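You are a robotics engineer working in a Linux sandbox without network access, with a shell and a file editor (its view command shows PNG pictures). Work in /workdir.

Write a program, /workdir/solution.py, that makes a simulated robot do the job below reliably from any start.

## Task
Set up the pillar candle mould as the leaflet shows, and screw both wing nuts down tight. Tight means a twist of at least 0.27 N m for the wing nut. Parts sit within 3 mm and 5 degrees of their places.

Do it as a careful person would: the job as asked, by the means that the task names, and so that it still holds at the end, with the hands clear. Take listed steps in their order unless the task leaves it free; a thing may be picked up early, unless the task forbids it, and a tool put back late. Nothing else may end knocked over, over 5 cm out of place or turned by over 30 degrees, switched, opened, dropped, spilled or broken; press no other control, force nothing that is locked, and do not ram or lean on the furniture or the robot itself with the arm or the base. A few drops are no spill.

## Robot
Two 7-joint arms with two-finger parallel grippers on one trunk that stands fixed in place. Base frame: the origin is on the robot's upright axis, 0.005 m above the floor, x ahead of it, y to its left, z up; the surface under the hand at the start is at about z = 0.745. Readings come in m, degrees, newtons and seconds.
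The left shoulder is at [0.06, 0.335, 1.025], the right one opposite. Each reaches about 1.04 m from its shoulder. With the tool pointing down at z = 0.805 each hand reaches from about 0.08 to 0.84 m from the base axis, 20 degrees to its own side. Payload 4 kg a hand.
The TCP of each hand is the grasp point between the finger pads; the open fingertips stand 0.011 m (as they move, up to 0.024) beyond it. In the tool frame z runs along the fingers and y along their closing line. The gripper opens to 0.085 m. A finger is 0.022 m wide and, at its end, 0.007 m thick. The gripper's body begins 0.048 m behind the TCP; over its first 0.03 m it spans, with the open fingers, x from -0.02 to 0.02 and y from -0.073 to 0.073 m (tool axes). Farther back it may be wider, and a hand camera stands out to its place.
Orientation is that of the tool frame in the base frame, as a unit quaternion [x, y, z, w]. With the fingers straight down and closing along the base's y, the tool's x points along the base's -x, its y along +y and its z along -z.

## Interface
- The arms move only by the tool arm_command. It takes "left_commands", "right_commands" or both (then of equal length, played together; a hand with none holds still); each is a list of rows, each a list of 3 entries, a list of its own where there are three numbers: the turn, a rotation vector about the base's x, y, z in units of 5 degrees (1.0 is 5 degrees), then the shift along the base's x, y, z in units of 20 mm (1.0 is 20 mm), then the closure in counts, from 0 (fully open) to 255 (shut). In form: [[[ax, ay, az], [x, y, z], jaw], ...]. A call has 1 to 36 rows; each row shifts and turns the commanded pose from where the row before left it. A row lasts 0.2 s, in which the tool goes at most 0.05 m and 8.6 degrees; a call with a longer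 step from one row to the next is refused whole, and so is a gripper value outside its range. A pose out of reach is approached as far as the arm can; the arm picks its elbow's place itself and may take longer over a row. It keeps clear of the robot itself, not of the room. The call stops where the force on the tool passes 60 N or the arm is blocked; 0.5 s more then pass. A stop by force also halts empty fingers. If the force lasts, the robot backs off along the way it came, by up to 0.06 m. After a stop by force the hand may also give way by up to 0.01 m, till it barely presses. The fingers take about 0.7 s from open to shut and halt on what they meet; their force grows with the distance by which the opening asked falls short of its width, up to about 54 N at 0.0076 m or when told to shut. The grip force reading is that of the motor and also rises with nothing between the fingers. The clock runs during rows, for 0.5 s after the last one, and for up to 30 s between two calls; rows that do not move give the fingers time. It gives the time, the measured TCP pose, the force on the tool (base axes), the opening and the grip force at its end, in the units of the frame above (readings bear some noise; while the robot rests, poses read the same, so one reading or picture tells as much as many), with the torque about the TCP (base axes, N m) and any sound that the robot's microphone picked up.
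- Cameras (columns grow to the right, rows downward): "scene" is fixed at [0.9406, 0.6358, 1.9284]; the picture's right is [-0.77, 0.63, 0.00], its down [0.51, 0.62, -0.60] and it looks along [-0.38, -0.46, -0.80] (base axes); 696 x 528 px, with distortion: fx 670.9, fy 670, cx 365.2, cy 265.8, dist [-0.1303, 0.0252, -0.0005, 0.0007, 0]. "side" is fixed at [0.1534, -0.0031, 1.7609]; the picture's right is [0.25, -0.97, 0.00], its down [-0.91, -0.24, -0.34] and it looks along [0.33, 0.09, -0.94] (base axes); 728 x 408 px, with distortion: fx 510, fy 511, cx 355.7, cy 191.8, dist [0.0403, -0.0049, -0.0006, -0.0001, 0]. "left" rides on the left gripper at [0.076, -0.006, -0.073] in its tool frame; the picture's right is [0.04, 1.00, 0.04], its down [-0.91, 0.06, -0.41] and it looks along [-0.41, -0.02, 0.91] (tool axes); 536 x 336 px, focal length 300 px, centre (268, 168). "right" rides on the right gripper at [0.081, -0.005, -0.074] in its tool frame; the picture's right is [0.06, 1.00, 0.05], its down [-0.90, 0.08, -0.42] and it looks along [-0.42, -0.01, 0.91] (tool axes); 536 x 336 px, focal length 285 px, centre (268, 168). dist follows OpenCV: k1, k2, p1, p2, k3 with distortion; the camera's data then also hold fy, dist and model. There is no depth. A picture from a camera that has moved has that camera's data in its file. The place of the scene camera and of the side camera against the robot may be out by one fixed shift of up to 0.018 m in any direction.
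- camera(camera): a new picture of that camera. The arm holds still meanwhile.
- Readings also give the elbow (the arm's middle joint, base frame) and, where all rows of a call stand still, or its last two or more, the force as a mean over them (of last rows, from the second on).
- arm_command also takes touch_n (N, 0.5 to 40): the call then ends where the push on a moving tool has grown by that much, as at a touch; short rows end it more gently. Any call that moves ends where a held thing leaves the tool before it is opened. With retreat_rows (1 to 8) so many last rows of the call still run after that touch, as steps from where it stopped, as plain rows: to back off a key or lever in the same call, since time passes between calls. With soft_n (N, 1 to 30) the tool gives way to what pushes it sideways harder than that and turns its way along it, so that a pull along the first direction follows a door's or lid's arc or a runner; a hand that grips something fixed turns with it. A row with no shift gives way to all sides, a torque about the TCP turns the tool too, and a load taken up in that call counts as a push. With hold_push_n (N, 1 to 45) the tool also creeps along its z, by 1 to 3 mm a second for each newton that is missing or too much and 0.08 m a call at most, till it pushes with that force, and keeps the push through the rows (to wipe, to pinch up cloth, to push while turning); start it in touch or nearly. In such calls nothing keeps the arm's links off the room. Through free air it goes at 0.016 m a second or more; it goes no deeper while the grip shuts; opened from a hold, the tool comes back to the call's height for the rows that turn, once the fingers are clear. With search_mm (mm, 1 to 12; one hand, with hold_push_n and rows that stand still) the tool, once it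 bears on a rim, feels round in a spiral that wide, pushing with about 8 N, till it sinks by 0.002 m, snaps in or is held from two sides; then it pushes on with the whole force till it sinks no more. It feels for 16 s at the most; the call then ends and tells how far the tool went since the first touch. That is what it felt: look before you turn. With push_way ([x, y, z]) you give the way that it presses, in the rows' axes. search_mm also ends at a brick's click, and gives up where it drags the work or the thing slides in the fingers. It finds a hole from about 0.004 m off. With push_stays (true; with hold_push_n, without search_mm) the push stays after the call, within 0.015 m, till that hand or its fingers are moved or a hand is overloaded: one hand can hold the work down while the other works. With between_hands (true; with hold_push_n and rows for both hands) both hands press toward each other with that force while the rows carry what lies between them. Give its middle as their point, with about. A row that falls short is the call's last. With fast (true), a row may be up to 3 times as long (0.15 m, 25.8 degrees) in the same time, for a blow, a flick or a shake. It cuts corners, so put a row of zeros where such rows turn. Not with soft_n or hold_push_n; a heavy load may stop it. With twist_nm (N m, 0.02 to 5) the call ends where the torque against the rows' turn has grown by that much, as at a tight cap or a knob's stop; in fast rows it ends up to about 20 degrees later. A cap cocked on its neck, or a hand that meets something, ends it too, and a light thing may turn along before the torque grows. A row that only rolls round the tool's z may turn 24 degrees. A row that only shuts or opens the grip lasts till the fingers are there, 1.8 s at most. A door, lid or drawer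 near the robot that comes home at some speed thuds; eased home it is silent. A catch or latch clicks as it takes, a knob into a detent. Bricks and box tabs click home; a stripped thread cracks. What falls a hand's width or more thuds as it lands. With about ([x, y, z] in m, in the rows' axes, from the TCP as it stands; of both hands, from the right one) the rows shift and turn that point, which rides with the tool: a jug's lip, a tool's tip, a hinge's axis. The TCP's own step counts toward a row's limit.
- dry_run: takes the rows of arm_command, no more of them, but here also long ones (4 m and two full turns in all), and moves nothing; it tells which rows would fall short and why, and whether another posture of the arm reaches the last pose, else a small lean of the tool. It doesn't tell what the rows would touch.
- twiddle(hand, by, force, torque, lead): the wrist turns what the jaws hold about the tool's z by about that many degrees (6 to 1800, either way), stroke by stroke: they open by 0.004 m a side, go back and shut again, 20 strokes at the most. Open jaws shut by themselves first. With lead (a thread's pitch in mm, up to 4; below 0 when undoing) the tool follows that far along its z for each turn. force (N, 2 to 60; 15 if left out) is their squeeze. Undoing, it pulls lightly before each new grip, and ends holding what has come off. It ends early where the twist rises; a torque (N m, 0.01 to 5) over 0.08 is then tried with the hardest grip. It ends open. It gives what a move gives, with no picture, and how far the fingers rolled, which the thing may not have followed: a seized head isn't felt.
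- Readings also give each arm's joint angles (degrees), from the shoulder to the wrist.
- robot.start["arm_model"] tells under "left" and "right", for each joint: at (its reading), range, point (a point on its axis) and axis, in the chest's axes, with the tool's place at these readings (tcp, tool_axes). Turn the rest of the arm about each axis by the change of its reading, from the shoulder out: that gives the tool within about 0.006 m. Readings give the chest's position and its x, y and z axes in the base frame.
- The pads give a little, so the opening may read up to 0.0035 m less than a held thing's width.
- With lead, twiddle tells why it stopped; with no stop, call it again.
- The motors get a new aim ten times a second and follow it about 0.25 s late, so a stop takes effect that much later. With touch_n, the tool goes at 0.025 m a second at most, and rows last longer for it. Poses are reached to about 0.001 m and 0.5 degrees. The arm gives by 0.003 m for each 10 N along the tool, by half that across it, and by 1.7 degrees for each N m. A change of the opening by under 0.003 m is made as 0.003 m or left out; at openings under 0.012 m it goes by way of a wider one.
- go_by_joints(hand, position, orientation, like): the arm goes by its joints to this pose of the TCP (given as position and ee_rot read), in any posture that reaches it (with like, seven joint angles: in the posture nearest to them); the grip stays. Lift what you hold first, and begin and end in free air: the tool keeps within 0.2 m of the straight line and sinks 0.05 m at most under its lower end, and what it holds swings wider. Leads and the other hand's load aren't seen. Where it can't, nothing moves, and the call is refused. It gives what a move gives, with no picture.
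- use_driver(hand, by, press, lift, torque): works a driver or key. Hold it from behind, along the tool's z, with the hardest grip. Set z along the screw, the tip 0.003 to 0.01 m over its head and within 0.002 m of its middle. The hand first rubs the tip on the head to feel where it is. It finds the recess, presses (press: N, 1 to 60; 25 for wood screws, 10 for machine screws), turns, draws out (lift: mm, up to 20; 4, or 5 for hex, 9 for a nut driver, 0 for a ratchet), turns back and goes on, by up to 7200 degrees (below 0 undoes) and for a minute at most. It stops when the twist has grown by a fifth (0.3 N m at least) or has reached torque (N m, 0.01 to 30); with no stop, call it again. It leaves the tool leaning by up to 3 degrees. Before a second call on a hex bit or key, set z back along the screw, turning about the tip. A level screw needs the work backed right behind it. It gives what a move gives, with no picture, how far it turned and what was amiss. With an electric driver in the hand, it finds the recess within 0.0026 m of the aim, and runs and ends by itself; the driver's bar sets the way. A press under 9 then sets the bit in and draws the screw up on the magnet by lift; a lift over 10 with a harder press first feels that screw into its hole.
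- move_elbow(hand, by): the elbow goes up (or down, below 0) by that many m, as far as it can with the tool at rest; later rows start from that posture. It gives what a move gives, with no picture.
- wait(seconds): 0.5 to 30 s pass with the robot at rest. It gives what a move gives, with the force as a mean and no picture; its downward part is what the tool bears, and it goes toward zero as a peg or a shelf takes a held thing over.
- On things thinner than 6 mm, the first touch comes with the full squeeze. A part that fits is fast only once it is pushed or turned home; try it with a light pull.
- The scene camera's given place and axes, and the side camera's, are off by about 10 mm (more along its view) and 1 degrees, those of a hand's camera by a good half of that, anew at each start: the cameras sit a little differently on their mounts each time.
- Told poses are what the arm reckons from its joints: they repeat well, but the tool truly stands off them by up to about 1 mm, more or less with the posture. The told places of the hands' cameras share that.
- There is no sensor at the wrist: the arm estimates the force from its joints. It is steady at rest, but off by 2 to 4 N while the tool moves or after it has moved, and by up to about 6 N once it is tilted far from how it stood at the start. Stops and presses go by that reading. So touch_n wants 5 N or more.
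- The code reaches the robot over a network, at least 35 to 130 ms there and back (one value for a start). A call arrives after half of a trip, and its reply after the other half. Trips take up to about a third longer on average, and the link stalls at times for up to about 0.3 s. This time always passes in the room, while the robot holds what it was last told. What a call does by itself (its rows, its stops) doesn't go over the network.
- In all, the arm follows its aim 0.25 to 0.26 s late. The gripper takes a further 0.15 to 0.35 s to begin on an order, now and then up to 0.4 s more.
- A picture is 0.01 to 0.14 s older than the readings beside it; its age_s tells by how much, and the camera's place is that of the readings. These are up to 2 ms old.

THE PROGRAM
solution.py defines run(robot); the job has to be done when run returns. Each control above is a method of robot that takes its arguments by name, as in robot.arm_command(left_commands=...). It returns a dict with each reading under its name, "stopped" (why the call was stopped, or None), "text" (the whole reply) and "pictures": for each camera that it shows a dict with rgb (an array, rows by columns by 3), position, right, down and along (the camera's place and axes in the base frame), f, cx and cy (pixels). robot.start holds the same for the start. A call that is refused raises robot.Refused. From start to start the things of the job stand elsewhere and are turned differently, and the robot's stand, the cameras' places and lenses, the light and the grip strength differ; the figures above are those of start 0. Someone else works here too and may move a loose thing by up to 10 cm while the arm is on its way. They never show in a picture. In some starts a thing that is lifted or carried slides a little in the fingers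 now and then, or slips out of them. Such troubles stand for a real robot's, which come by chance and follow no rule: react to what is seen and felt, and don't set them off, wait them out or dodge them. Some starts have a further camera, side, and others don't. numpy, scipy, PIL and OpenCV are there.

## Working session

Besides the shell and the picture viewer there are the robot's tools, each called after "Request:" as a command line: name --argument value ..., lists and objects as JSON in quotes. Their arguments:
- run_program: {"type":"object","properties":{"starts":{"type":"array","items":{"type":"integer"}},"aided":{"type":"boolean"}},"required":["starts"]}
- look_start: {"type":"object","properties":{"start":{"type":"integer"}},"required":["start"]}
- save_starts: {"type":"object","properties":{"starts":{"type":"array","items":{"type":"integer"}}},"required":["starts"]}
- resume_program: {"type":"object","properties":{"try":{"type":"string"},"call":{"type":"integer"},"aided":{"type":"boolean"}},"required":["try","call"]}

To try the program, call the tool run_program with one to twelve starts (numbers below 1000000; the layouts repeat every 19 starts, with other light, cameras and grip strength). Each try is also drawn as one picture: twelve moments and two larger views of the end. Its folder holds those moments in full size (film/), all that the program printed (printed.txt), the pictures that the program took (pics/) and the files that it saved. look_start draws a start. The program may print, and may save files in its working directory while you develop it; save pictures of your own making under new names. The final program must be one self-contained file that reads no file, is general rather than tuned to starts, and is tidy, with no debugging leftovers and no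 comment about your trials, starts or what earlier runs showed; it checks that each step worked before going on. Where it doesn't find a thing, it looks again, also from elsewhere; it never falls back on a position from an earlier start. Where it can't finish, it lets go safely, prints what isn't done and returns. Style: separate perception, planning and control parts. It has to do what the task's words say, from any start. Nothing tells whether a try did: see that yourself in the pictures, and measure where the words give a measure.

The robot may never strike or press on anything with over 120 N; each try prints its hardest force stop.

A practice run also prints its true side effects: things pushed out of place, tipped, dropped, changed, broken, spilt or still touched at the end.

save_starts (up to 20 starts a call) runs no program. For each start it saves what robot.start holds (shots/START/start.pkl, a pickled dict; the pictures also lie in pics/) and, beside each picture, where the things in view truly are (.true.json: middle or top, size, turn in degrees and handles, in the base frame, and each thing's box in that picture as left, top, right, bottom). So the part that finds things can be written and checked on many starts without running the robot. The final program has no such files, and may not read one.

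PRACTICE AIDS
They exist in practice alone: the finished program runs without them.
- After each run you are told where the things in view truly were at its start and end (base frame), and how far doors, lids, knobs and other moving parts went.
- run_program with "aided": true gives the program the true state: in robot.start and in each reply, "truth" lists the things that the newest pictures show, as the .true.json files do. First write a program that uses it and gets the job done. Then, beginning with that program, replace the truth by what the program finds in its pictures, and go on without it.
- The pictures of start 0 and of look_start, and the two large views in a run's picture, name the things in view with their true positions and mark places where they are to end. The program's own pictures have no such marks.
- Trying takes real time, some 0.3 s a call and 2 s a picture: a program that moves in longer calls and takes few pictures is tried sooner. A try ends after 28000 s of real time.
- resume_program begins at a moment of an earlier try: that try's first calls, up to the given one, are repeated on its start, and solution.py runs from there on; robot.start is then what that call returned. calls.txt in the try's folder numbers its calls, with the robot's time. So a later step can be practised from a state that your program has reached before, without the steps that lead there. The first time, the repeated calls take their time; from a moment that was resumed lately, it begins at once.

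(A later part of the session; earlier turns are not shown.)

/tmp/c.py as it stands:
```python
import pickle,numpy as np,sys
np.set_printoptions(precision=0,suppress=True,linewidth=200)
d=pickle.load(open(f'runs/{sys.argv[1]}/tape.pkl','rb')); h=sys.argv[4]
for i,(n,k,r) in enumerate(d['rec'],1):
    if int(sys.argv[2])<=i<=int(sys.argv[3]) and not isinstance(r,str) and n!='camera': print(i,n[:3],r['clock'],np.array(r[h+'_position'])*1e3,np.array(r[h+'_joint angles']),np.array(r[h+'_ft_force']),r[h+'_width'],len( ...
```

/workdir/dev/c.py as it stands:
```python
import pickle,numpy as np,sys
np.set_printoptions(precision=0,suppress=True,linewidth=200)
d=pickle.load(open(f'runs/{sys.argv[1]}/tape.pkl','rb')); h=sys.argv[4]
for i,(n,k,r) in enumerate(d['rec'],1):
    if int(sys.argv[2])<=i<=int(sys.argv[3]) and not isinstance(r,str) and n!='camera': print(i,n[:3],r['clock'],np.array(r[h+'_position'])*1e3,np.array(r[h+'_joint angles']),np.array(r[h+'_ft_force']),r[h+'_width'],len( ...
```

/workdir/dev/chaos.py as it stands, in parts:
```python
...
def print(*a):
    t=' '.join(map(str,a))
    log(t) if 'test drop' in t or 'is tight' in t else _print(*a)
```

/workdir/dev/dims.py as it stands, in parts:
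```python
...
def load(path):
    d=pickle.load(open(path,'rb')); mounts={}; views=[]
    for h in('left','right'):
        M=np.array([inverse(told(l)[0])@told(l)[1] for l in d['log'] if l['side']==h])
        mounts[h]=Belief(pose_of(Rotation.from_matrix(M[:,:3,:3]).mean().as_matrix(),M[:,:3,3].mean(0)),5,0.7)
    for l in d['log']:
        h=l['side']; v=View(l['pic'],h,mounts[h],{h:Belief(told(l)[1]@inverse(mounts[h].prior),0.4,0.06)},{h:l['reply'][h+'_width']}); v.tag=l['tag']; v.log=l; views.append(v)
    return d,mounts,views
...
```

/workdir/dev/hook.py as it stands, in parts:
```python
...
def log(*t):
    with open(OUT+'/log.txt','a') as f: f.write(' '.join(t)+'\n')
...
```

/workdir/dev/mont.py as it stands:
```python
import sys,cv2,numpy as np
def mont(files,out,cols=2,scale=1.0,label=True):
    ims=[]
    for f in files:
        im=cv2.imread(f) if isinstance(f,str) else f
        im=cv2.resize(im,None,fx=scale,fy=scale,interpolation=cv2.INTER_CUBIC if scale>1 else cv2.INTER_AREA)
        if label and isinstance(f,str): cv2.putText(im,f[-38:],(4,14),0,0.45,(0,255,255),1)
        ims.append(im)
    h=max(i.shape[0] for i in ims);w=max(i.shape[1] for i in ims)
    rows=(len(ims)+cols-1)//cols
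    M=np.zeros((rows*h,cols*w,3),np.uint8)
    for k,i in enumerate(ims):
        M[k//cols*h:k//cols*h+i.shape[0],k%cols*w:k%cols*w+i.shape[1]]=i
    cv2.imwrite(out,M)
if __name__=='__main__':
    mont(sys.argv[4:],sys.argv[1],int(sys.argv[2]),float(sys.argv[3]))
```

View /workdir/runs/031_start93/film.png

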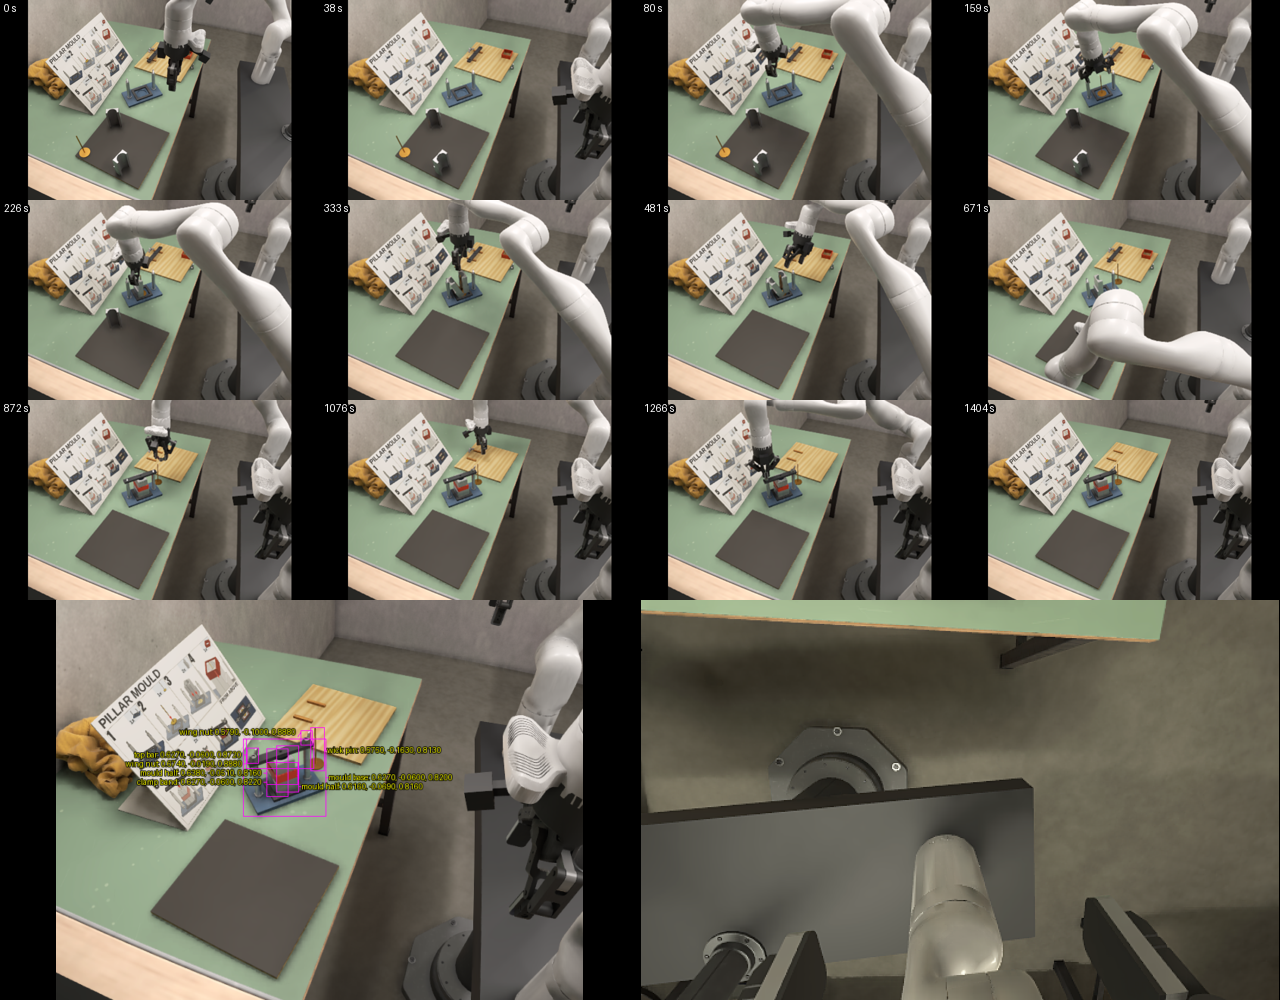

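```bash
cd /workdir; ls runs/031_start93/ov | awk -F_ '$1>=154 && $1<=346' | tr '\n' ' '; python3 dev/mont.py view/m93.png 8 0.8 $(ls runs/031_start93/ov/*.jpg | awk -F/ '{split($NF,a,"_"); if (a[1]+0>=165 && a[1]+0<=330) print}' | grep -v '019[5]' | grep -v 0251); python3 dev/c.py 031_start93 157 173 left | cut -c1-220
```

```text
0154_021_confirm.jpg 0165_022_load.jpg 0165_023_mould.jpg 0171_024_load.jpg 0171_025_mould.jpg 0190_026_seat.jpg 0190_027_seat.jpg 0190_028_reloc.jpg 0190_029_reloc.jpg 0195_030_seat.jpg 0195_031_seat.jpg 0195_032_seat.jpg 0195_033_reloc.jpg 0195_034_reloc.jpg 0195_035_reloc.jpg 0200_036_seat.jpg 0200_037_seat.jpg 0200_038_seat.jpg 0200_039_seat.jpg 0200_040_reloc.jpg 0200_041_reloc.jpg 0200_042_reloc.jpg 0200_043_reloc.jpg 0207_044_confirm.jpg 0224_045_seat.jpg 0224_046_seat.jpg 0224_047_reloc.jpg 0224_048_reloc.jpg 0231_049_confirm.jpg 0251_050_seat.jpg 0251_051_seat.jpg 0251_052_reloc.jpg 0251_053_reloc.jpg 0257_054_confirm.jpg 0276_055_seat.jpg 0276_056_seat.jpg 0276_057_reloc.jpg 0276_058_reloc.jpg 0283_059_confirm.jpg 0300_060_reloc.jpg 0300_061_reloc.jpg 0306_062_confirm.jpg 0316_063_load.jpg 0316_064_mould.jpg 0330_065_seat.jpg 0330_066_seat.jpg 0336_067_seat.jpg 0336_068_seat.jpg 0336_069_reloc.jpg 0336_070_reloc.jpg 0341_071_seat.jpg 0341_072_seat.jpg 0341_073_seat.jpg 0341_074_reloc.jpg 0341_075_reloc.jpg 0341_076_reloc.jpg 0346_077_seat.jpg 0346_078_seat.jpg 0346_079_seat.jpg 0346_080_seat.jpg 0346_081_reloc.jpg 0346_082_reloc.jpg 0346_083_reloc.jpg 0346_084_reloc.jpg 157 arm 250.5 [679. 141. 852.] [ 11.  57. -16.  52.  14.  72.  46.] [-0. -1.  1.] 0.0499 1 [0. 0. 0.] 
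158 arm 253.2 [678. 141. 874.] [ 11.  56. -16.  50.  13.  75.  46.] [-1. -0.  4.] 0.0499 2 [ 0.  0. 20.] 
159 go_ 255.2 [645.  35. 880.] [ 21.  57. -16.  46.  13.  78.  72.] [ 0.  1. -2.] 0.0499 0 [646.  34. 880.] 
160 arm 257.6 [646.  34. 988.] [ 23.  55. -16.  30.  13.  96.  74.] [-2.  1. -2.] 0.0499 9 [  0.   0. 108.] 
161 go_ 259.8 [613. -72. 988.] [ 36.  61.  -1.  17.   0. 100. 104.] [-1.  2. -1.] 0.0499 0 [613. -72. 988.] 
162 arm 261.3 [613. -72. 979.] [ 36.  60.  -1.  20.   1.  98. 104.] [-2.  2.  1.] 0.0499 24 [   0.    0. -120.] stopped in row 5 (left hand): 
163 arm 262.1 [613. -72. 986.] [ 36.  60.  -1.  18.   1. 100. 104.] [-1.  3. -2.] 0.0499 1 [0. 0. 8.] 
164 arm 262.8 [613. -72. 986.] [ 36.  60.  -1.  18.   1. 100. 104.] [-1.  3. -2.] 0.0499 1 [0. 0. 0.] 
166 arm 264.5 [ 613.  -72. 1010.] [ 36.  59.  -1.  16.   1. 101. 104.] [-2.  2. -1.] 0.0499 2 [ 0.  0. 23.] 
167 go_ 265.9 [ 613.  -73. 1010.] [ 33.  57. -14.  22.  12.  97. 102.] [-1.  0. -1.] 0.0499 0 [ 612.  -73. 1010.] 
168 arm 271.6 [612. -73. 892.] [ 32.  62. -14.  32.  12.  86. 101.] [-1.  2. -2.] 0.0499 24 [   0.    0. -120.] stopped in row 24 (left hand):
169 arm 272.3 [612. -73. 900.] [ 33.  62. -14.  31.  12.  87. 101.] [-3.  1. -3.] 0.0499 1 [0. 0. 8.] 
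170 arm 273.1 [612. -73. 900.] [ 33.  62. -14.  31.  12.  87. 101.] [-4.  2. -2.] 0.0499 1 [0. 0. 0.] 
172 arm 275.0 [612. -72. 948.] [ 32.  59. -14.  29.  11.  90. 102.] [-1.  0. -0.] 0.0396 10 [  0.   0. 109.] stopped in row 5 (left hand): 
173 arm 276.6 [612. -72. 948.] [ 32.  59. -14.  29.  11.  90. 102.] [-0.  2.  0.] 0.0604 1 [0. 0. 0.] 
```

View /workdir/view/m93.png

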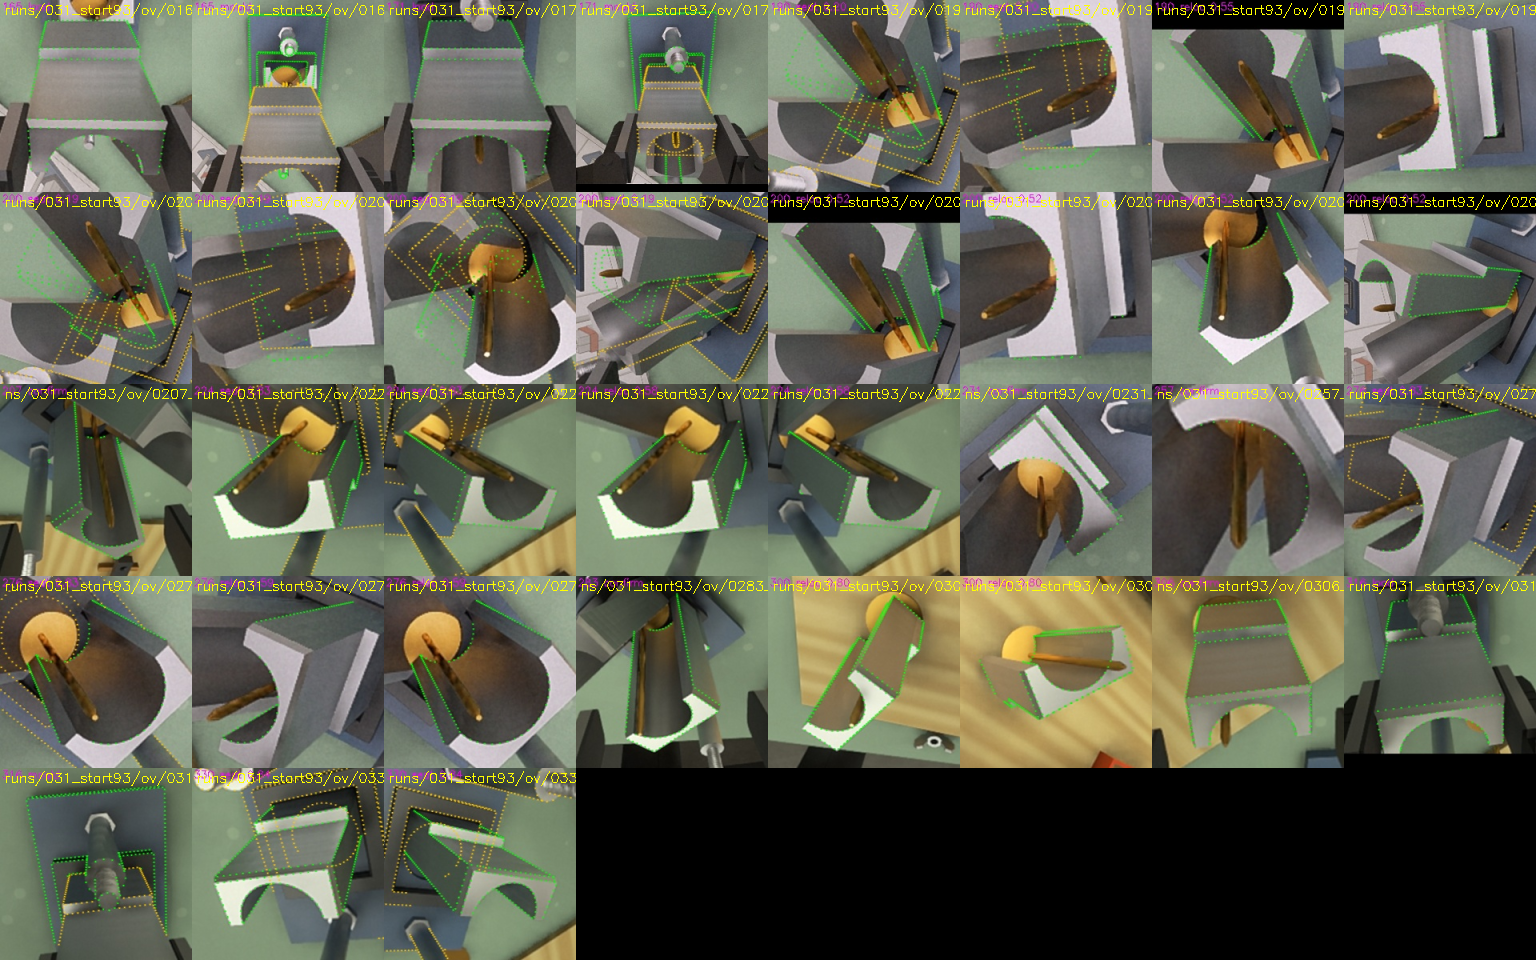

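```bash
cd /workdir; sed -n 1,175p dev/src/c_parts.py; grep -n "def agreement" -A32 dev/src/d1_fit.py
```

```text
# ======================================================================
# Models: the kit, the gripper and the furniture, in millimetres
# ======================================================================

POST_X, STUD_TOP, THREAD_TOP, BAR_TOP, PITCH, BOARD = 62.0, 131.0, 129.0, 122.0, 1.25, 11.5


def base_shape():
    shape = Shape(3).prism(*block(170, 96, (0, 12))).circle(0, 22.2, 12)
    shape.loop(oblong(80.6, 74.6, 20)).loop(oblong(80.6, 74.6, 12))
    shape.loop(oblong(60.6, 54.6, 20)).loop(oblong(57, 51, 12))
    for side in (-1, 1):
        x = side * POST_X
        shape.solid(*block((side * 28.3, side * 40.3), 74.6, (12, 20)))
        shape.solid(*block(80.6, (side * 25.3, side * 37.3), (12, 20)))
        shape.solid(ring(10, 12, 8) + X * x, ring(10, 17, 8) + X * x)
        shape.rod(x, (7.5, 7.5), (17, 112)).circle(x, 7.5, 112)
        shape.rod(x, (3.95, 3.95), (112, STUD_TOP - 1)).circle(x, 3, STUD_TOP)
    return shape


def pin_shape():
    shape = Shape(2).rod(0, (21.1, 21.1), (0, 3)).circle(0, 21.1, 3)
    return shape.rod(0, (2, 2), (3, 113.5)).rod(0, (2, 0.7), (113.5, 118))


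def half_shape():
    def rim(x, y, z):
        return np.array([[0, -y, z], [x, -y, z], [x, y, z], [0, y, z]], float)

    shape = Shape(3).solid(*block((18, 22), 50, (0, 96.4))).solid(*block((18, 28), 50, (0, 44.8)))
    arc = np.array([heading(angle) * 18 for angle in np.linspace(-90, 90, 11)])
    for a, b in zip(arc, arc[1:]):
        wall = np.array([a, [20.7, a[1], 0], [20.7, b[1], 0], b])
        shape.solid(wall, wall + Z * 99.8)
    for line in (rim(20.7, 23.7, 99.8), rim(22, 25, 96.4), rim(28, 25, 0), arc, arc + Z * 99.8):
        shape.lines(line[:-1], line[1:])
    for side in (-1, 1):
        y, lip = side * 25, side * 18
        shape.solid(*block((0, 22), (lip, y), (0, 96.4))).solid(*block((0, 20.7), (lip, side * 23.7), (96, 99.8)))
        shape.lines([[0, y, 0], [0, lip, 0], [22, y, 44.8], [28, y, 0]],
                    [[0, y, 96.4], [0, lip, 99.8], [22, y, 96.4], [28, y, 44.8]])
    return shape.loop(oblong((22, 28), 50, 44.8))


def band_shape():
    shape = Shape(3).lines(*block(51.2, 57.2, (0, 22)))
    for side, z in ((-1, 0), (1, 22)):
        shape.solid(*block((side * 22.6, side * 25.6), 57.2, (0, 22)))
        shape.solid(*block(51.2, (side * 25.6, side * 28.6), (0, 22)))
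        shape.loop(oblong(51.2, 57.2, z)).loop(oblong(45.2, 51.2, z))
    return shape


def bar_shape():
    shape = Shape(3).prism(*block(152, 20, (0, 10))).circle(0, 3.9, 10)
    return shape.circle(POST_X, 5.7, 10).circle(-POST_X, 5.7, 10)


def nut_shape():
    shape = Shape(1.4).rod(0, (8.5, 7), (0, 11))
    shape.circle(0, 8.5, 0).circle(0, 5, 0).circle(0, 7, 11).circle(0, 4.2, 11)
    wing = np.array([[6.7, 0, 12], [11.1, 0, 20], [16, 0, 21.9], [19.5, 0, 19.1], [19.5, 0, 13.2],
                     [13, 0, 4], [7.9, 0, 2.5]])
    for side in (-1, 1):
        shape.prism(wing * [side, 1, 1] - Y * 1.7, wing * [side, 1, 1] + Y * 1.7)
    return shape


def fingertip(width):
    """How far the fingertips stand beyond the TCP at this opening, both in metres."""
    return np.sqrt(0.05715 ** 2 - (width / 2 - 0.005) ** 2) - 0.0321


def pad_outline(width_mm, y):
    tip = fingertip(width_mm * MM) / MM
    return np.array([[-11, y, tip - 37.5], [-11, y, tip - 3.2], [-8.3, y, tip],
                     [8.3, y, tip], [11, y, tip - 3.2], [11, y, tip - 37.5]])


@lru_cache(maxsize=None)
def fingers_shape(width_mm):
    """Both fingers with their linkage; only the pads have edges to be seen."""
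    shape, inner, tip = Shape(3), width_mm / 2, fingertip(width_mm * MM) / MM
    for side in (-1, 1):
        face, back = (pad_outline(width_mm, side * (inner + depth)) for depth in (0.2, 6.9))
        shape.lines(face[:-1], face[1:]).lines(back[3:5], back[4:]).lines(face[3::2], back[3::2])
        shape.solid(*block(22, (face[0, 1], back[0, 1]), (tip - 37.5, tip)))
        levels = [oblong(x, (side * y0, side * y1), z) for x, y0, y1, z in (
            (20, inner + 6, inner + 12, tip - 4), (22, inner + 6, inner + 17, tip - 36),
            (28, inner + 2, inner + 31, tip - 36), (40, inner + 2, inner + 33, tip - 44), (40, 5, 72, -78))]
        for low, high in ((0, 1), (2, 3), (3, 4)):
            shape.solid(levels[low], levels[high])
    return shape


def fingers(width):
    return fingers_shape(round(width / MM * 4) / 4)


def palm_shape():
    """The gripper's body and the wrist, with the cameras on them."""
    shape = Shape(8).solid(*block(40, 40, (-78, -48))).solid(oblong(64, 80, -62), oblong(76, 90, -100))
    shape.solid(ring(42, -100, 10), ring(42, -135, 10)).solid(ring(48, -135, 10), ring(48, -250, 10))
    shape.solid(ring(48, -250, 10), ring(60, -360, 10))
    shape.solid(*block((58, 106), 54, (-118, -70))).solid(*block((-55, 70), 40, (-125, -80)))
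    return shape.solid(*block((30, 94), 92, (-168, -138)))


def leaflet_shape():
    """A sheet that leans back on its stand; the origin is the middle of its lower edge, x points behind it."""
    side = np.array([[0, 0, 0], [123, 0, 265], [193, 0, 0]], float)
    left, right = side + Y * 210, side - Y * 210
    return Shape(8).solid(left, right).loop(np.array([left[0], left[1], right[1], right[0]]))


def sticks_shape(length, width):
    """The two sticks that keep the bar off a wooden board of this size."""
    shape = Shape(3)
    for side in (-width, width):
        shape.prism(*block((0.18 * length, 0.394 * length), (0.136 * side, 0.168 * side), (BOARD, BOARD + 8)))
    return shape


PALM = palm_shape()


@dataclass
class Hold:
    """Two opposite faces to grip: the point between them, the closing line and their distance (mm).

    The fingertips reach past the point by one of the depths, best first, and stand aside by one of the offsets.
    """
    point: tuple
    closing: np.ndarray
    width: float
    depths: tuple
    offsets: tuple = ()
    cost: float = 0.0


@dataclass(eq=False)
class Kind:
    """One kind of part.

    lies are the attitudes in which it rests and seats its places on the base; entry leads from a seat to
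    just outside it. Let go with a tilt of up to slack degrees about its x, it still falls upright.
    """
    name: str
    scale: float
    shape: Shape
    lies: list
    holds: list
    seats: list
    entry: np.ndarray
    symmetries: list
    squeeze: float = 1.0
    slack: float = 0.0
    screwed: bool = False

    def resting(self, attitude):
        """The pose in this attitude with the middle over the origin and the lowest point on its level."""
        middle, skin = apply(attitude, self.shape.middle), apply(attitude, self.shape.skin)
        return shift(-np.r_[middle[:2], skin[:, 2].min()]) @ attitude

    def levelled(self, pose):
        """The pose, set upright if it nearly is."""
        pose = min((pose @ same for same in self.symmetries), key=lambda other: round(tilt_of(other)))
        upright = about(apply(pose, self.shape.middle), swing(pose[:3, 2], Z)) @ pose
        return upright if np.linalg.norm(apply(upright - pose, self.shape.skin), axis=1).max() < 2 * MM else pose

    def sits(self, offset):
        """Whether a part with this pose against its seat is properly in it; a nut may be anywhere on its thread."""
        way = apply(offset, self.shape.middle) - self.shape.middle
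        if self.screwed:
249:def agreement(views, body, others=()):
250-    """The share of the body's visible edges that the pictures bear out; those in a rare direction weigh more."""
251-    found = total = 0.0
252-    for view in views:
253-        _, pixels, normals = view.outline(body, others)
254-        miss, clarity = view.find_edges(pixels, normals, 3)
255-        spread = normals.T @ normals / (len(miss) + 1) + 0.03 * np.eye(2)
256-        weights = (normals @ np.linalg.inv(spread) * normals).sum(axis=1) / 1.9
257-        found += weights @ (np.minimum(1, 2 * clarity) * np.exp(-0.5 * miss ** 2))
258-        total += weights.sum()
259-    return found / (total + 10)
260-
261-
```

```bash
cd /workdir; python3 - <<'EOF'
import glob,re,collections
import numpy as np
D=collections.defaultdict(list)
for f in sorted(glob.glob('runs/02[4-9]_*/ov/log.txt')+glob.glob('runs/03*_*/ov/log.txt')):
    for l in open(f):
        m=re.match(r'#(\d+) \d+s seat True (\w+) ',l)
        if m:
            tail=l.split(']')[-1]
            R=re.findall(r'(pin|half|band|bar|nut) (-?[\d.]+)',tail)
            for k,v in R: D[m[2],len(R),k].append((float(v),f.split('/')[1]+'#'+m[1]))
for k,v in sorted(D.items()):
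    v.sort(); print(k,len(v),'med',np.median([a for a,_ in v]),v[:5])
EOF
```

```text
('band', 3, 'half') 120 med 0.72 [(0.35, '031_start90#197'), (0.4, '025_start33#192'), (0.45, '026_start50#189'), (0.48, '026_start55#183'), (0.51, '029_start69#425')]
('band', 3, 'pin') 60 med 0.695 [(0.02, '031_start93#425'), (0.43, '029_start69#425'), (0.44, '026_start50#189'), (0.45, '031_start94#201'), (0.51, '027_start58#699')]
('bar', 4, 'band') 59 med 0.76 [(0.53, '026_start40#237'), (0.61, '029_start73#657'), (0.62, '031_start90#232'), (0.63, '026_start42#229'), (0.63, '029_start67#449')]
('bar', 4, 'half') 118 med 0.73 [(0.53, '031_start90#232'), (0.57, '026_start40#237'), (0.58, '027_start75#417'), (0.58, '029_start65#408'), (0.59, '026_start55#217')]
('bar', 4, 'pin') 59 med 0.4 [(0.0, '025_start22#221'), (0.08, '029_start67#449'), (0.08, '031_start93#461'), (0.18, '030_start86#228'), (0.19, '026_start40#237')]
('half', 1, 'pin') 71 med 0.78 [(0.01, '031_start93#330'), (0.59, '030_start86#124'), (0.62, '031_start92#145'), (0.63, '026_start64#225'), (0.68, '026_start39#169')]
('half', 2, 'half') 63 med 0.75 [(0.42, '026_start50#157'), (0.54, '029_start69#338'), (0.55, '025_start29#160'), (0.61, '025_start22#155'), (0.64, '026_start55#149')]
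('half', 2, 'pin') 63 med 0.7 [(0.01, '031_start93#389'), (0.51, '031_start92#235'), (0.54, '026_start55#149'), (0.58, '027_start69#335'), (0.59, '029_start67#285')]
```

```bash
cd /workdir; sed -n 175,220p dev/src/c_parts.py; sed -n 1,125p dev/src/d3_find.py; grep -n "def unhidden" -A8 dev/src/*.py; python3 dev/c.py 031_start93 205 212 right | cut -c1-200;  python3 dev/c.py 031_start93 231 234 left | cut -c1-200; python3 dev/c.py 031_start93 257 260 left | cut -c1-200
```

```text
        if self.screwed:
            return np.linalg.norm(way * [1, 1, 0.25]) < 2.5 * MM and tilt_of(offset) < 4
        return np.linalg.norm(way) < 2.5 * MM and apart(offset, np.eye(4))[1] < 4

    def body(self, pose, *doubt):
        return Body(self.name, self.shape, Belief(pose, *doubt))


def make_kit(scale):
    """The kinds of parts by name, in the order of the leaflet."""
    def kind(name, shape, lies, holds, seats, entry, turns, **traits):
        shape, mm = shape.scaled(scale), scale * MM
        seats = [turn(Z, yaw) @ shift([x * mm, 0, z * mm]) for x, z, yaw in seats]
        symmetries = [np.eye(4)] + [about(shape.middle * Z, rotation) for rotation in turns]
        return name, Kind(name, scale, shape, [np.eye(4)] + lies, holds, seats, entry * mm, symmetries, **traits)

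    any_side = [turn(axis, 180) for axis in (X, Y, Z)]
    pin_holds = [Hold((0, 0, z), heading(way), 4, (14, 7, 3), cost=cost)
                 for z, cost in ((92, 0), (65, 2), (40, 3)) for way in range(0, 180, 30)]
    half_holds = [Hold((14, 0, 80), Y, 50, (14, 8, 2), (2.5,)), Hold((14, 0, 50), Y, 50, (8, 2), cost=2),
                  Hold((14, 0, 20), Y, 50, (14,), cost=3),
                  *(Hold((11, y, 75), X, 22, (12, 6), cost=4) for y in (-21.5, 21.5))]
    band_holds = [Hold((0, 0, 11), Y, 57.2, (2, -2), (8,)), Hold((0, 0, 11), X, 51.2, (2, -2), (8,), cost=0.5),
                  *(Hold((0, y, 11), Y, 3, (2, -2), cost=6) for y in (-27.1, 27.1))]
    bar_holds = [*(Hold((x, 0, 5), Y, 20, (3.8, 2), cost=abs(x) / 12) for x in (0, 12, -12, 24, -24, 37, -37)),
                 Hold((0, 0, 5), Z, 10, (3, 0, -4), cost=3)]
    nut_holds = [Hold((0, 0, 16), X, 39, (10, 3.5, 2.7, 2, 1.3), (4, 6.5, 8)),
                 *(Hold((0, 0, 16), heading(roll), 38.6, abs(roll) / 3 + np.array([2, 1, 0]), (7,), cost=3)
                   for roll in (-15, -8, 8, 15))]
    nut_lies = [turn(X, tilt) @ turn(Z, roll)
                for tilt, roll in ((114, 0), (96, 0), (138, 0), (180, 0), (88, 20), (88, -20))]
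    return dict([
        kind("pin", pin_shape(), [turn(X, 100), turn(X, 18)], pin_holds, [(0, 8, 0)], Z * 19,
             [turn(Z, yaw) for yaw in range(30, 360, 30)]),
        kind("half", half_shape(), [turn(Y, -90), turn(Y, 93), turn(X, 90), turn(X, -90), turn(X, 180)], half_holds,
             [(0.35, 12, 0), (0.35, 12, 180)], Z * 15 + X * 3.5, []),
        kind("band", band_shape(), [turn(X, 90), turn(Y, 90)], band_holds, [(0, 56.8, 0)], Z * 62, any_side,
             squeeze=5 * MM),
        kind("bar", bar_shape(), [turn(X, 90), turn(Y, 35), turn(Y, 50)], bar_holds, [(0, 112, 0)], Z * 26, any_side,
             slack=50),
        kind("nut", nut_shape(), nut_lies, nut_holds, [(POST_X, THREAD_TOP, 0), (POST_X, THREAD_TOP, 180)], Z * 9,
             [turn(Z, 180)], slack=26, screwed=True)])


LEVEL = (0.03, 0.03, 30)


def scan(views, model, poses, reach, step, others=()):
    """Slides the model over the level about each pose; gives the support and place for each, best first."""
    offsets = lattice(reach, step) @ np.eye(2, 3)
    support, counts = np.zeros((len(poses), len(offsets))), np.full(len(poses), 8)
    for view in views:
        eye, lens, free = view.pose[:3, 3], view.lens, unknown_pixels(view, tuple(others), 0)
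        slides = (lens @ offsets.T).astype(np.float32)[..., None]
        for i, pose in enumerate(poses):
            points, tangents = model.shape.sketch_from((eye - pose[:3, 3]) @ pose[:3, :3])
            rays, leads = lens @ (apply(pose, points) - eye).T, lens @ pose[:3, :3] @ tangents.T
            pixels = rays[:2] / np.maximum(rays[2], MM)
            along = leads[:2] - pixels * leads[2]
            shown = view.frames(pixels.T) & (np.hypot(*along) > 0.3 * view.focal)
            shown[shown] = free[pixels[1, shown].astype(int), pixels[0, shown].astype(int)]
            u, v, depth = rays[:, None, shown].astype(np.float32) + slides
            support[i] += edge_support(view, u / depth, v / depth, np.c_[-along[1], along[0]][shown])
            counts[i] += shown.sum()
    results = [(row.max() / count, shift(offsets[row.argmax()]) @ pose)
               for row, count, pose in zip(support, counts, poses)]
    return sorted(results, key=lambda result: -result[0])


@lru_cache(maxsize=24)
def unknown_pixels(view, known, margin):
    return ~view.silhouette(known, margin) & ~view.silhouette([view.fingers], 6)


def find_base(views, height):
    """The mould's base, roughly, as the blue patch that its edges fit best."""
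    model, found = Body("base", base_shape(), None), []
    for view in views:
        blue = cv2.morphologyEx(seen_as("blue", [view], height).astype(np.uint8), cv2.MORPH_CLOSE, disc(8))
        _, _, sizes, middles = cv2.connectedComponentsWithStats(cv2.morphologyEx(blue, cv2.MORPH_OPEN, disc(15)))
        for middle in middles[1:][sizes[1:, cv2.CC_STAT_AREA] * Plan.STEP ** 2 > 0.008]:
            place = np.r_[Plan.places(middle[::-1]), height]
            poses = [shift(place + (place - view.pose[:3, 3]) * farther) @ turn(Z, yaw)
                     for farther in (0, 0.06) for yaw in range(0, 180, 4)]
            base = model.at(scan([view], model, poses, 0.036, 0.003)[0][1], 50, LEVEL)
            fit([(view, base)], [base.belief], reaches=(5, 3, 2))
            found.append((agreement([view], base), base))
    merit, base = max(found, key=lambda pair: pair[0], default=(0, None))
    return base if merit > 0.45 else None


def calibrate(views, base, pads=False):
    """Fits the cameras' mounts and the base's pose and size to all views; gives the factor of the size."""
    views = [view for view in views if len(view.outline(base)[0]) > 100]
    free = [base.belief, *{view.mount: None for view in views}]
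    sightings = [(view, base) for view in views]
    growth = fit(sightings, free, reaches=(40, 20, 10, 6, 4), sized=base)
    sightings += [(view, view.fingers) for view in views if pads]
    return growth * fit(sightings, free + [view.stance for view in views], reaches=(7, 5, 3, 2, 2), sized=base)


def find_fixture(views, model, poses, reach, step, others):
    """A thing that stands level within reach of one of the poses, and how well the pictures bear it out."""
    body = model.at(scan(views, model, poses, reach, step, others)[0][1], (50, 50, 0.5), LEVEL)
    fit([(view, body) for view in views], [body.belief], others, reaches=(6, 4, 3, 2))
    return body, agreement(views, body, others)


def find_leaflet(views, base):
    poses = [shift(base.pose[:3, 3] + [ahead, aside, 0]) @ turn(Z, yaw)
             for ahead in (0.14, 0.26) for aside in (-0.12, 0, 0.12) for yaw in np.arange(-15, 15.1, 1.5)]
    return find_fixture(views, Body("leaflet", leaflet_shape(), None), poses, 0.061, 0.004, [base])


def find_sticks(views, board, others):
    sides, found = np.ptp(board.shape.bounds, axis=0)[:2] / MM, []
    for quarter in range(4):
        model = Body("sticks", sticks_shape(*np.roll(sides, quarter)), None)
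        found.append(find_fixture(views, model, [board.pose @ turn(Z, 90 * quarter)], 6.1 * MM, MM, others))
    return max(found, key=lambda result: result[1])


def plain_pixels(view, area, leeway):
    """The pixels whose colour is like most of those in the area."""
    colours = tints(view)[area][::5]
    if len(colours) < 30:
        return area
    usual = abs(colours - np.median(colours, axis=0)) < [0.08, 0.08, 0.3]
    colours = colours[usual.all(axis=1)] if usual.all(axis=1).sum() > 10 else colours
    off = tints(view) - colours.mean(axis=0)
    return (off @ np.linalg.inv(np.cov(colours.T) + np.diag(leeway) ** 2) * off).sum(axis=2) < 16


@lru_cache(maxsize=12)
def oddities(view, table):
    """The pixels over the table that have neither its colour nor that of a board in their place."""
    clear = ~view.silhouette([view.fingers], 6)
    odd = clear & table.seen_in(view)
    bare = odd & ~view.silhouette(table.boards, 4)
    odd &= ~plain_pixels(view, bare & materials(view)["table"], (0.01, 0.01, 0.07))
    for board in table.boards:
        whole = view.silhouette([board], 4)
        inner = cv2.erode(whole.astype(np.uint8), disc(12)) > 0
        odd &= ~(whole & plain_pixels(view, inner & clear, (0.012, 0.012, 0.06)))
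    return cv2.morphologyEx(odd.astype(np.uint8), cv2.MORPH_OPEN, disc(1)) > 0


def unexplained(views, table, above, known):
    """The cells of the plan over which, so far above the table, most views show something unknown."""
    odd, seen = np.zeros(Plan.SIZE), np.zeros(Plan.SIZE)
    for view in views:
        unknown = unknown_pixels(view, tuple(known), 3)
        flat = Plan.laid_flat(view, oddities(view, table) & unknown, table.height + above).astype(np.uint8)
        near = cv2.dilate(cv2.morphologyEx(flat, cv2.MORPH_OPEN, disc(2)), disc((6 * MM + above / 2) / Plan.STEP)) > 0
        odd += near
        seen += near | Plan.laid_flat(view, unknown, table.height + above)
    return odd > 0.55 * seen


def overlap(views, body, table, others):
    """How well the body's silhouette matches what is odd at and about it, from 0 to 1."""
    both = either = 0
    for view in views:
        free = unknown_pixels(view, tuple(other for other in others if other is not body), 3)
        margin = min(30, 0.015 * view.focal / view.project(body.middle)[1])
        own, odd = view.silhouette([body]) & free, oddities(view, table) & view.silhouette([body], margin) & free
        both, either = both + (own & odd).sum(), either + (own | odd).sum()
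    return both / (either + 20)

dev/src/d3_find.py:127:def unhidden(views, body, others):
dev/src/d3_find.py-128-    """The share of the body's edges that the other bodies leave in sight."""
dev/src/d3_find.py-129-    shown, whole = (sum(len(view.outline(body, hiding)[0]) for view in views) for hiding in (others, ()))
dev/src/d3_find.py-130-    return shown / (whole + 10)
dev/src/d3_find.py-131-
dev/src/d3_find.py-132-
dev/src/d3_find.py-133-def plausible(views, body, table, others):
dev/src/d3_find.py-134-    """Whether the body rests on something, is not sunk into anything and is not mostly hidden."""
dev/src/d3_find.py-135-    solids = [table.slab, *table.boards, *others]
205 arm 374.1 [618. -51. 901.] [ 29.  58. -13.  42.  23.  90.  52.] [-1.  0.  2.] 0.0643 4 [  0.   0. -20.] 
206 arm 374.9 [618. -51. 901.] [ 29.  58. -13.  42.  23.  90.  52.] [-1.  0.  2.] 0.0643 1 [0. 0. 0.] 
208 arm 375.8 [620. -52. 900.] [ 29.  58. -13.  42.  23.  90.  52.] [-1.  0.  2.] 0.0643 1 [ 1. -0.  0.] 
209 arm 378.5 [619. -62. 860.] [ 28.  59. -12.  48.  23.  83.  51.] [-3. -2.  1.] 0.064 12 [  0. -16. -58.] stopped in row 11 (right hand)
210 arm 380.1 [620. -46. 919.] [ 29.  58. -12.  38.  22.  93.  53.] [-1. -1.  1.] 0.0643 5 [-0. 16. 58.] 
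211 arm 380.8 [620. -47. 944.] [ 30.  58. -12.  34.  22.  97.  54.] [-0. -1.  1.] 0.064 1 [ 0.  0. 26.] 
212 arm 382.0 [620. -47. 944.] [ 30.  58. -12.  34.  22.  97.  54.] [-0. -1.  1.] 0.0852 1 [0. 0. 0.] 
232 arm 419.2 [619. -52. 901.] [ 22.  53. -16.  53.  -0.  67.  60.] [-0.  2.  0.] 0.0643 1 [-1. -1. -1.] 
233 arm 422.1 [618. -66. 855.] [ 23.  57. -16.  55.   0.  62.  60.] [-4. -2.  1.] 0.064 12 [ -0. -16. -58.] stopped in row 12 (left hand):
234 arm 423.7 [619. -48. 913.] [ 22.  53. -16.  52.  -0.  69.  59.] [-1.  2.  0.] 0.0643 5 [ 0. 16. 58.] 
258 arm 464.4 [617. -61. 905.] [ 27.  56. -16.  45.   8.  75.  44.] [-0.  1.  2.] 0.0604 1 [-0.  0.  0.] 
259 arm 467.4 [617. -67. 855.] [ 27.  59. -15.  48.   8.  69.  44.] [-3.  1. -0.] 0.06 12 [  1.  -8. -59.] stopped in row 12 (left hand):
260 arm 469.0 [616. -59. 915.] [ 27.  55. -16.  45.   8.  76.  44.] [-2.  1.  0.] 0.0604 5 [-1.  8. 59.] 
```

```bash
cd /workdir; sed -n 126,175p dev/src/d3_find.py; python3 - <<'EOF'
import pickle,numpy as np
d=pickle.load(open('runs/031_start93/tape.pkl','rb'))
for i,(n,k,r) in enumerate(d['rec'],1):
    if n=='camera' and 160<i<355:
        print(i,[(t['name'][-4:],np.round(np.array(t['centre'])*1000).astype(int).tolist(),t['tilt'],t.get('turn',t.get('yaw'))) for t in r['truth'] if t['name'] in('mould half','wick pin')])
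EOF
```

```text
def unhidden(views, body, others):
    """The share of the body's edges that the other bodies leave in sight."""
    shown, whole = (sum(len(view.outline(body, hiding)[0]) for view in views) for hiding in (others, ()))
    return shown / (whole + 10)


def plausible(views, body, table, others):
    """Whether the body rests on something, is not sunk into anything and is not mostly hidden."""
    solids = [table.slab, *table.boards, *others]
    return (unhidden(views, body, others) > 0.35 and touches(body.shape, body.pose, solids, 6 * MM)
            and not touches(body.shape, body.pose, solids, -5 * MM))


def merit(views, body, table, others):
    """How surely the body is there, from 0 to 1."""
    evidence = 0.7 * agreement(views, body, others) + 0.3 * overlap(views, body, table, others)
    return evidence if plausible(views, body, table, others) else evidence / 2


def search(kind, lie, views, table, others, region, ledges=()):
    """Candidates for a part that lies this way with its heart over the region of the plan, as (merit, body).

    With ledges, which are heights, it is sought on the mould's base rather than on the table or a board.
    """
    tile, model, heart, rough = 0.04, kind.body(None), apply(kind.resting(lie), kind.shape.heart), []
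    rest, above = shift(-heart * [1, 1, 0]) @ kind.resting(lie), heart[2] + BOARD * MM / 2
    known = [body for body in others if not (ledges and body.kind == "base")]
    places = Plan.places(np.argwhere(region & unexplained(views, table, above, known)))
    radius = np.linalg.norm(apply(rest, kind.shape.skin)[:, :2], axis=1).max()
    period = min([apart(same, np.eye(4))[1] for same in kind.symmetries[1:]
                  if tilt_of(rest @ same @ inverse(rest)) < 1], default=360)
    for place in np.unique(np.round(places / tile), axis=0) * tile:
        middle = np.r_[place, table.height + above]
        near = sorted((view for view in views if view.shows(middle + ring(tile / 2, 0, 4), [view.fingers]).all()),
                      key=lambda view: np.linalg.norm(view.pose[:3, 3] - middle))[:2]
        grounds = ledges or {table.ground(middle + corner) for corner in ring(tile * 0.7, 0, 8)}
        for ground in grounds if near else ():
            poses = [shift([*place, ground]) @ turn(Z, yaw) @ rest
                     for yaw in np.arange(0, period, np.degrees(6 * MM / radius))]
            rough += scan(near, model, poses, tile / 2 + MM, 2.5 * MM, known)[:1]
    found = []
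    for _, pose in sorted(rough, key=lambda result: -result[0])[:12]:
        body = kind.body(pose, (20, 20, 3), 15)
        fit([(view, body) for view in views], [body.belief], others, reaches=(5, 3, 2, 2))
        found.append((merit(views, body, table, others), body))
    return found


165 [(' pin', [613, -70, 825], 16, -65.0), ('half', [616, -73, 927], 2, -139.0), ('half', [612, -70, 819], 16, 43.0)]
171 [(' pin', [626, -60, 821], 0, -65.0), ('half', [614, -73, 841], 1, -141.0), ('half', [648, -42, 817], 24, 39.0)]
178 [(' pin', [626, -60, 821], 0, -65.0), ('half', [619, -78, 824], 0, -140.0), ('half', [649, -41, 818], 23, 40.0)]
181 [(' pin', [626, -60, 821], 0, -65.0), ('half', [619, -78, 824], 0, -140.0), ('half', [649, -41, 818], 23, 40.0)]
184 [(' pin', [626, -60, 821], 0, -65.0), ('half', [619, -78, 824], 0, -140.0), ('half', [649, -41, 818], 23, 40.0)]
190 [(' pin', [626, -60, 821], 0, -65.0), ('half', [619, -78, 824], 0, -140.0), ('half', [649, -41, 818], 23, 40.0)]
195 [(' pin', [626, -60, 821], 0, -65.0), ('half', [619, -78, 824], 0, -140.0), ('half', [649, -41, 818], 23, 40.0)]
200 [(' pin', [626, -60, 821], 0, -65.0), ('half', [619, -78, 824], 0, -140.0), ('half', [649, -41, 818], 23, 40.0)]
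207 [(' pin', [626, -60, 821], 0, -65.0), ('half', [619, -78, 824], 0, -140.0), ('half', [649, -41, 818], 23, 40.0)]
215 [(' pin', [626, -60, 821], 0, -65.0), ('half', [619, -78, 824], 0, -140.0), ('half', [647, -41, 817], 24, 45.0)]
218 [(' pin', [626, -60, 821], 0, -65.0), ('half', [619, -78, 824], 0, -140.0), ('half', [647, -41, 817], 24, 45.0)]
221 [(' pin', [626, -60, 821], 0, -65.0), ('half', [619, -78, 824], 0, -140.0), ('half', [647, -41, 817], 24, 45.0)]
224 [(' pin', [626, -60, 821], 0, -65.0), ('half', [619, -78, 824], 0, -140.0), ('half', [647, -41, 817], 24, 45.0)]
231 [(' pin', [626, -60, 821], 0, -65.0), ('half', [619, -78, 824], 0, -140.0), ('half', [647, -41, 817], 24, 45.0)]
239 [(' pin', [626, -60, 821], 0, -65.0), ('half', [619, -78, 824], 0, -140.0), ('half', [647, -41, 817], 24, 45.0)]
243 [(' pin', [626, -60, 821], 0, -65.0), ('half', [619, -78, 824], 0, -140.0), ('half', [647, -41, 817], 24, 45.0)]
246 [(' pin', [626, -60, 821], 0, -65.0), ('half', [619, -78, 824], 0, -140.0), ('half', [647, -41, 817], 24, 45.0)]
251 [(' pin', [626, -60, 821], 0, -65.0), ('half', [619, -78, 824], 0, -140.0), ('half', [647, -41, 817], 24, 45.0)]
257 [(' pin', [626, -60, 821], 0, -65.0), ('half', [619, -78, 824], 0, -140.0), ('half', [647, -41, 817], 24, 45.0)]
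265 [(' pin', [626, -60, 821], 0, -65.0), ('half', [619, -78, 824], 0, -140.0), ('half', [647, -41, 817], 24, 45.0)]
268 [(' pin', [626, -60, 821], 0, -65.0), ('half', [619, -78, 824], 0, -140.0), ('half', [647, -41, 817], 24, 45.0)]
271 [(' pin', [626, -60, 821], 0, -65.0), ('half', [619, -78, 824], 0, -140.0), ('half', [647, -41, 817], 24, 45.0)]
276 [(' pin', [626, -60, 821], 0, -65.0), ('half', [619, -78, 824], 0, -140.0), ('half', [647, -41, 817], 24, 45.0)]
283 [(' pin', [626, -60, 821], 0, -65.0), ('half', [619, -78, 824], 0, -140.0), ('half', [647, -41, 817], 24, 45.0)]
297 [(' pin', [545, -280, 824], 0, -98.0), ('half', [536, -274, 819], 0, -134.0), ('half', [570, 101, 780], 78, -103.0)]
300 [(' pin', [545, -280, 824], 0, -98.0), ('half', [536, -274, 819], 0, -134.0), ('half', [570, 101, 780], 78, -103.0)]
306 [(' pin', [545, -280, 824], 0, -98.0), ('half', [536, -274, 819], 0, -134.0), ('half', [570, 101, 780], 78, -103.0)]
316 [(' pin', [574, -165, 813], 0, -91.0), ('half', [640, -48, 831], 1, 40.0), ('half', [570, 101, 780], 78, -103.0)]
325 [(' pin', [574, -165, 813], 0, -91.0), ('half', [637, -51, 816], 0, 40.0), ('half', [570, 101, 780], 78, -103.0)]
330 [(' pin', [574, -165, 813], 0, -91.0), ('half', [637, -51, 816], 0, 40.0), ('half', [570, 101, 780], 78, -103.0)]
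333 [(' pin', [574, -165, 813], 0, -91.0), ('half', [637, -51, 816], 0, 40.0), ('half', [570, 101, 780], 78, -103.0)]
336 [(' pin', [574, -165, 813], 0, -91.0), ('half', [637, -51, 816], 0, 40.0), ('half', [570, 101, 780], 78, -103.0)]
341 [(' pin', [574, -165, 813], 0, -91.0), ('half', [637, -51, 816], 0, 40.0), ('half', [570, 101, 780], 78, -103.0)]
346 [(' pin', [574, -165, 813], 0, -91.0), ('half', [637, -51, 816], 0, 40.0), ('half', [570, 101, 780], 78, -103.0)]
350 [(' pin', [574, -165, 813], 0, -91.0), ('half', [637, -51, 816], 0, 40.0), ('half', [570, 101, 780], 78, -103.0)]
353 [(' pin', [574, -165, 813], 0, -91.0), ('half', [637, -51, 816], 0, 40.0), ('half', [570, 101, 780], 78, -103.0)]
```

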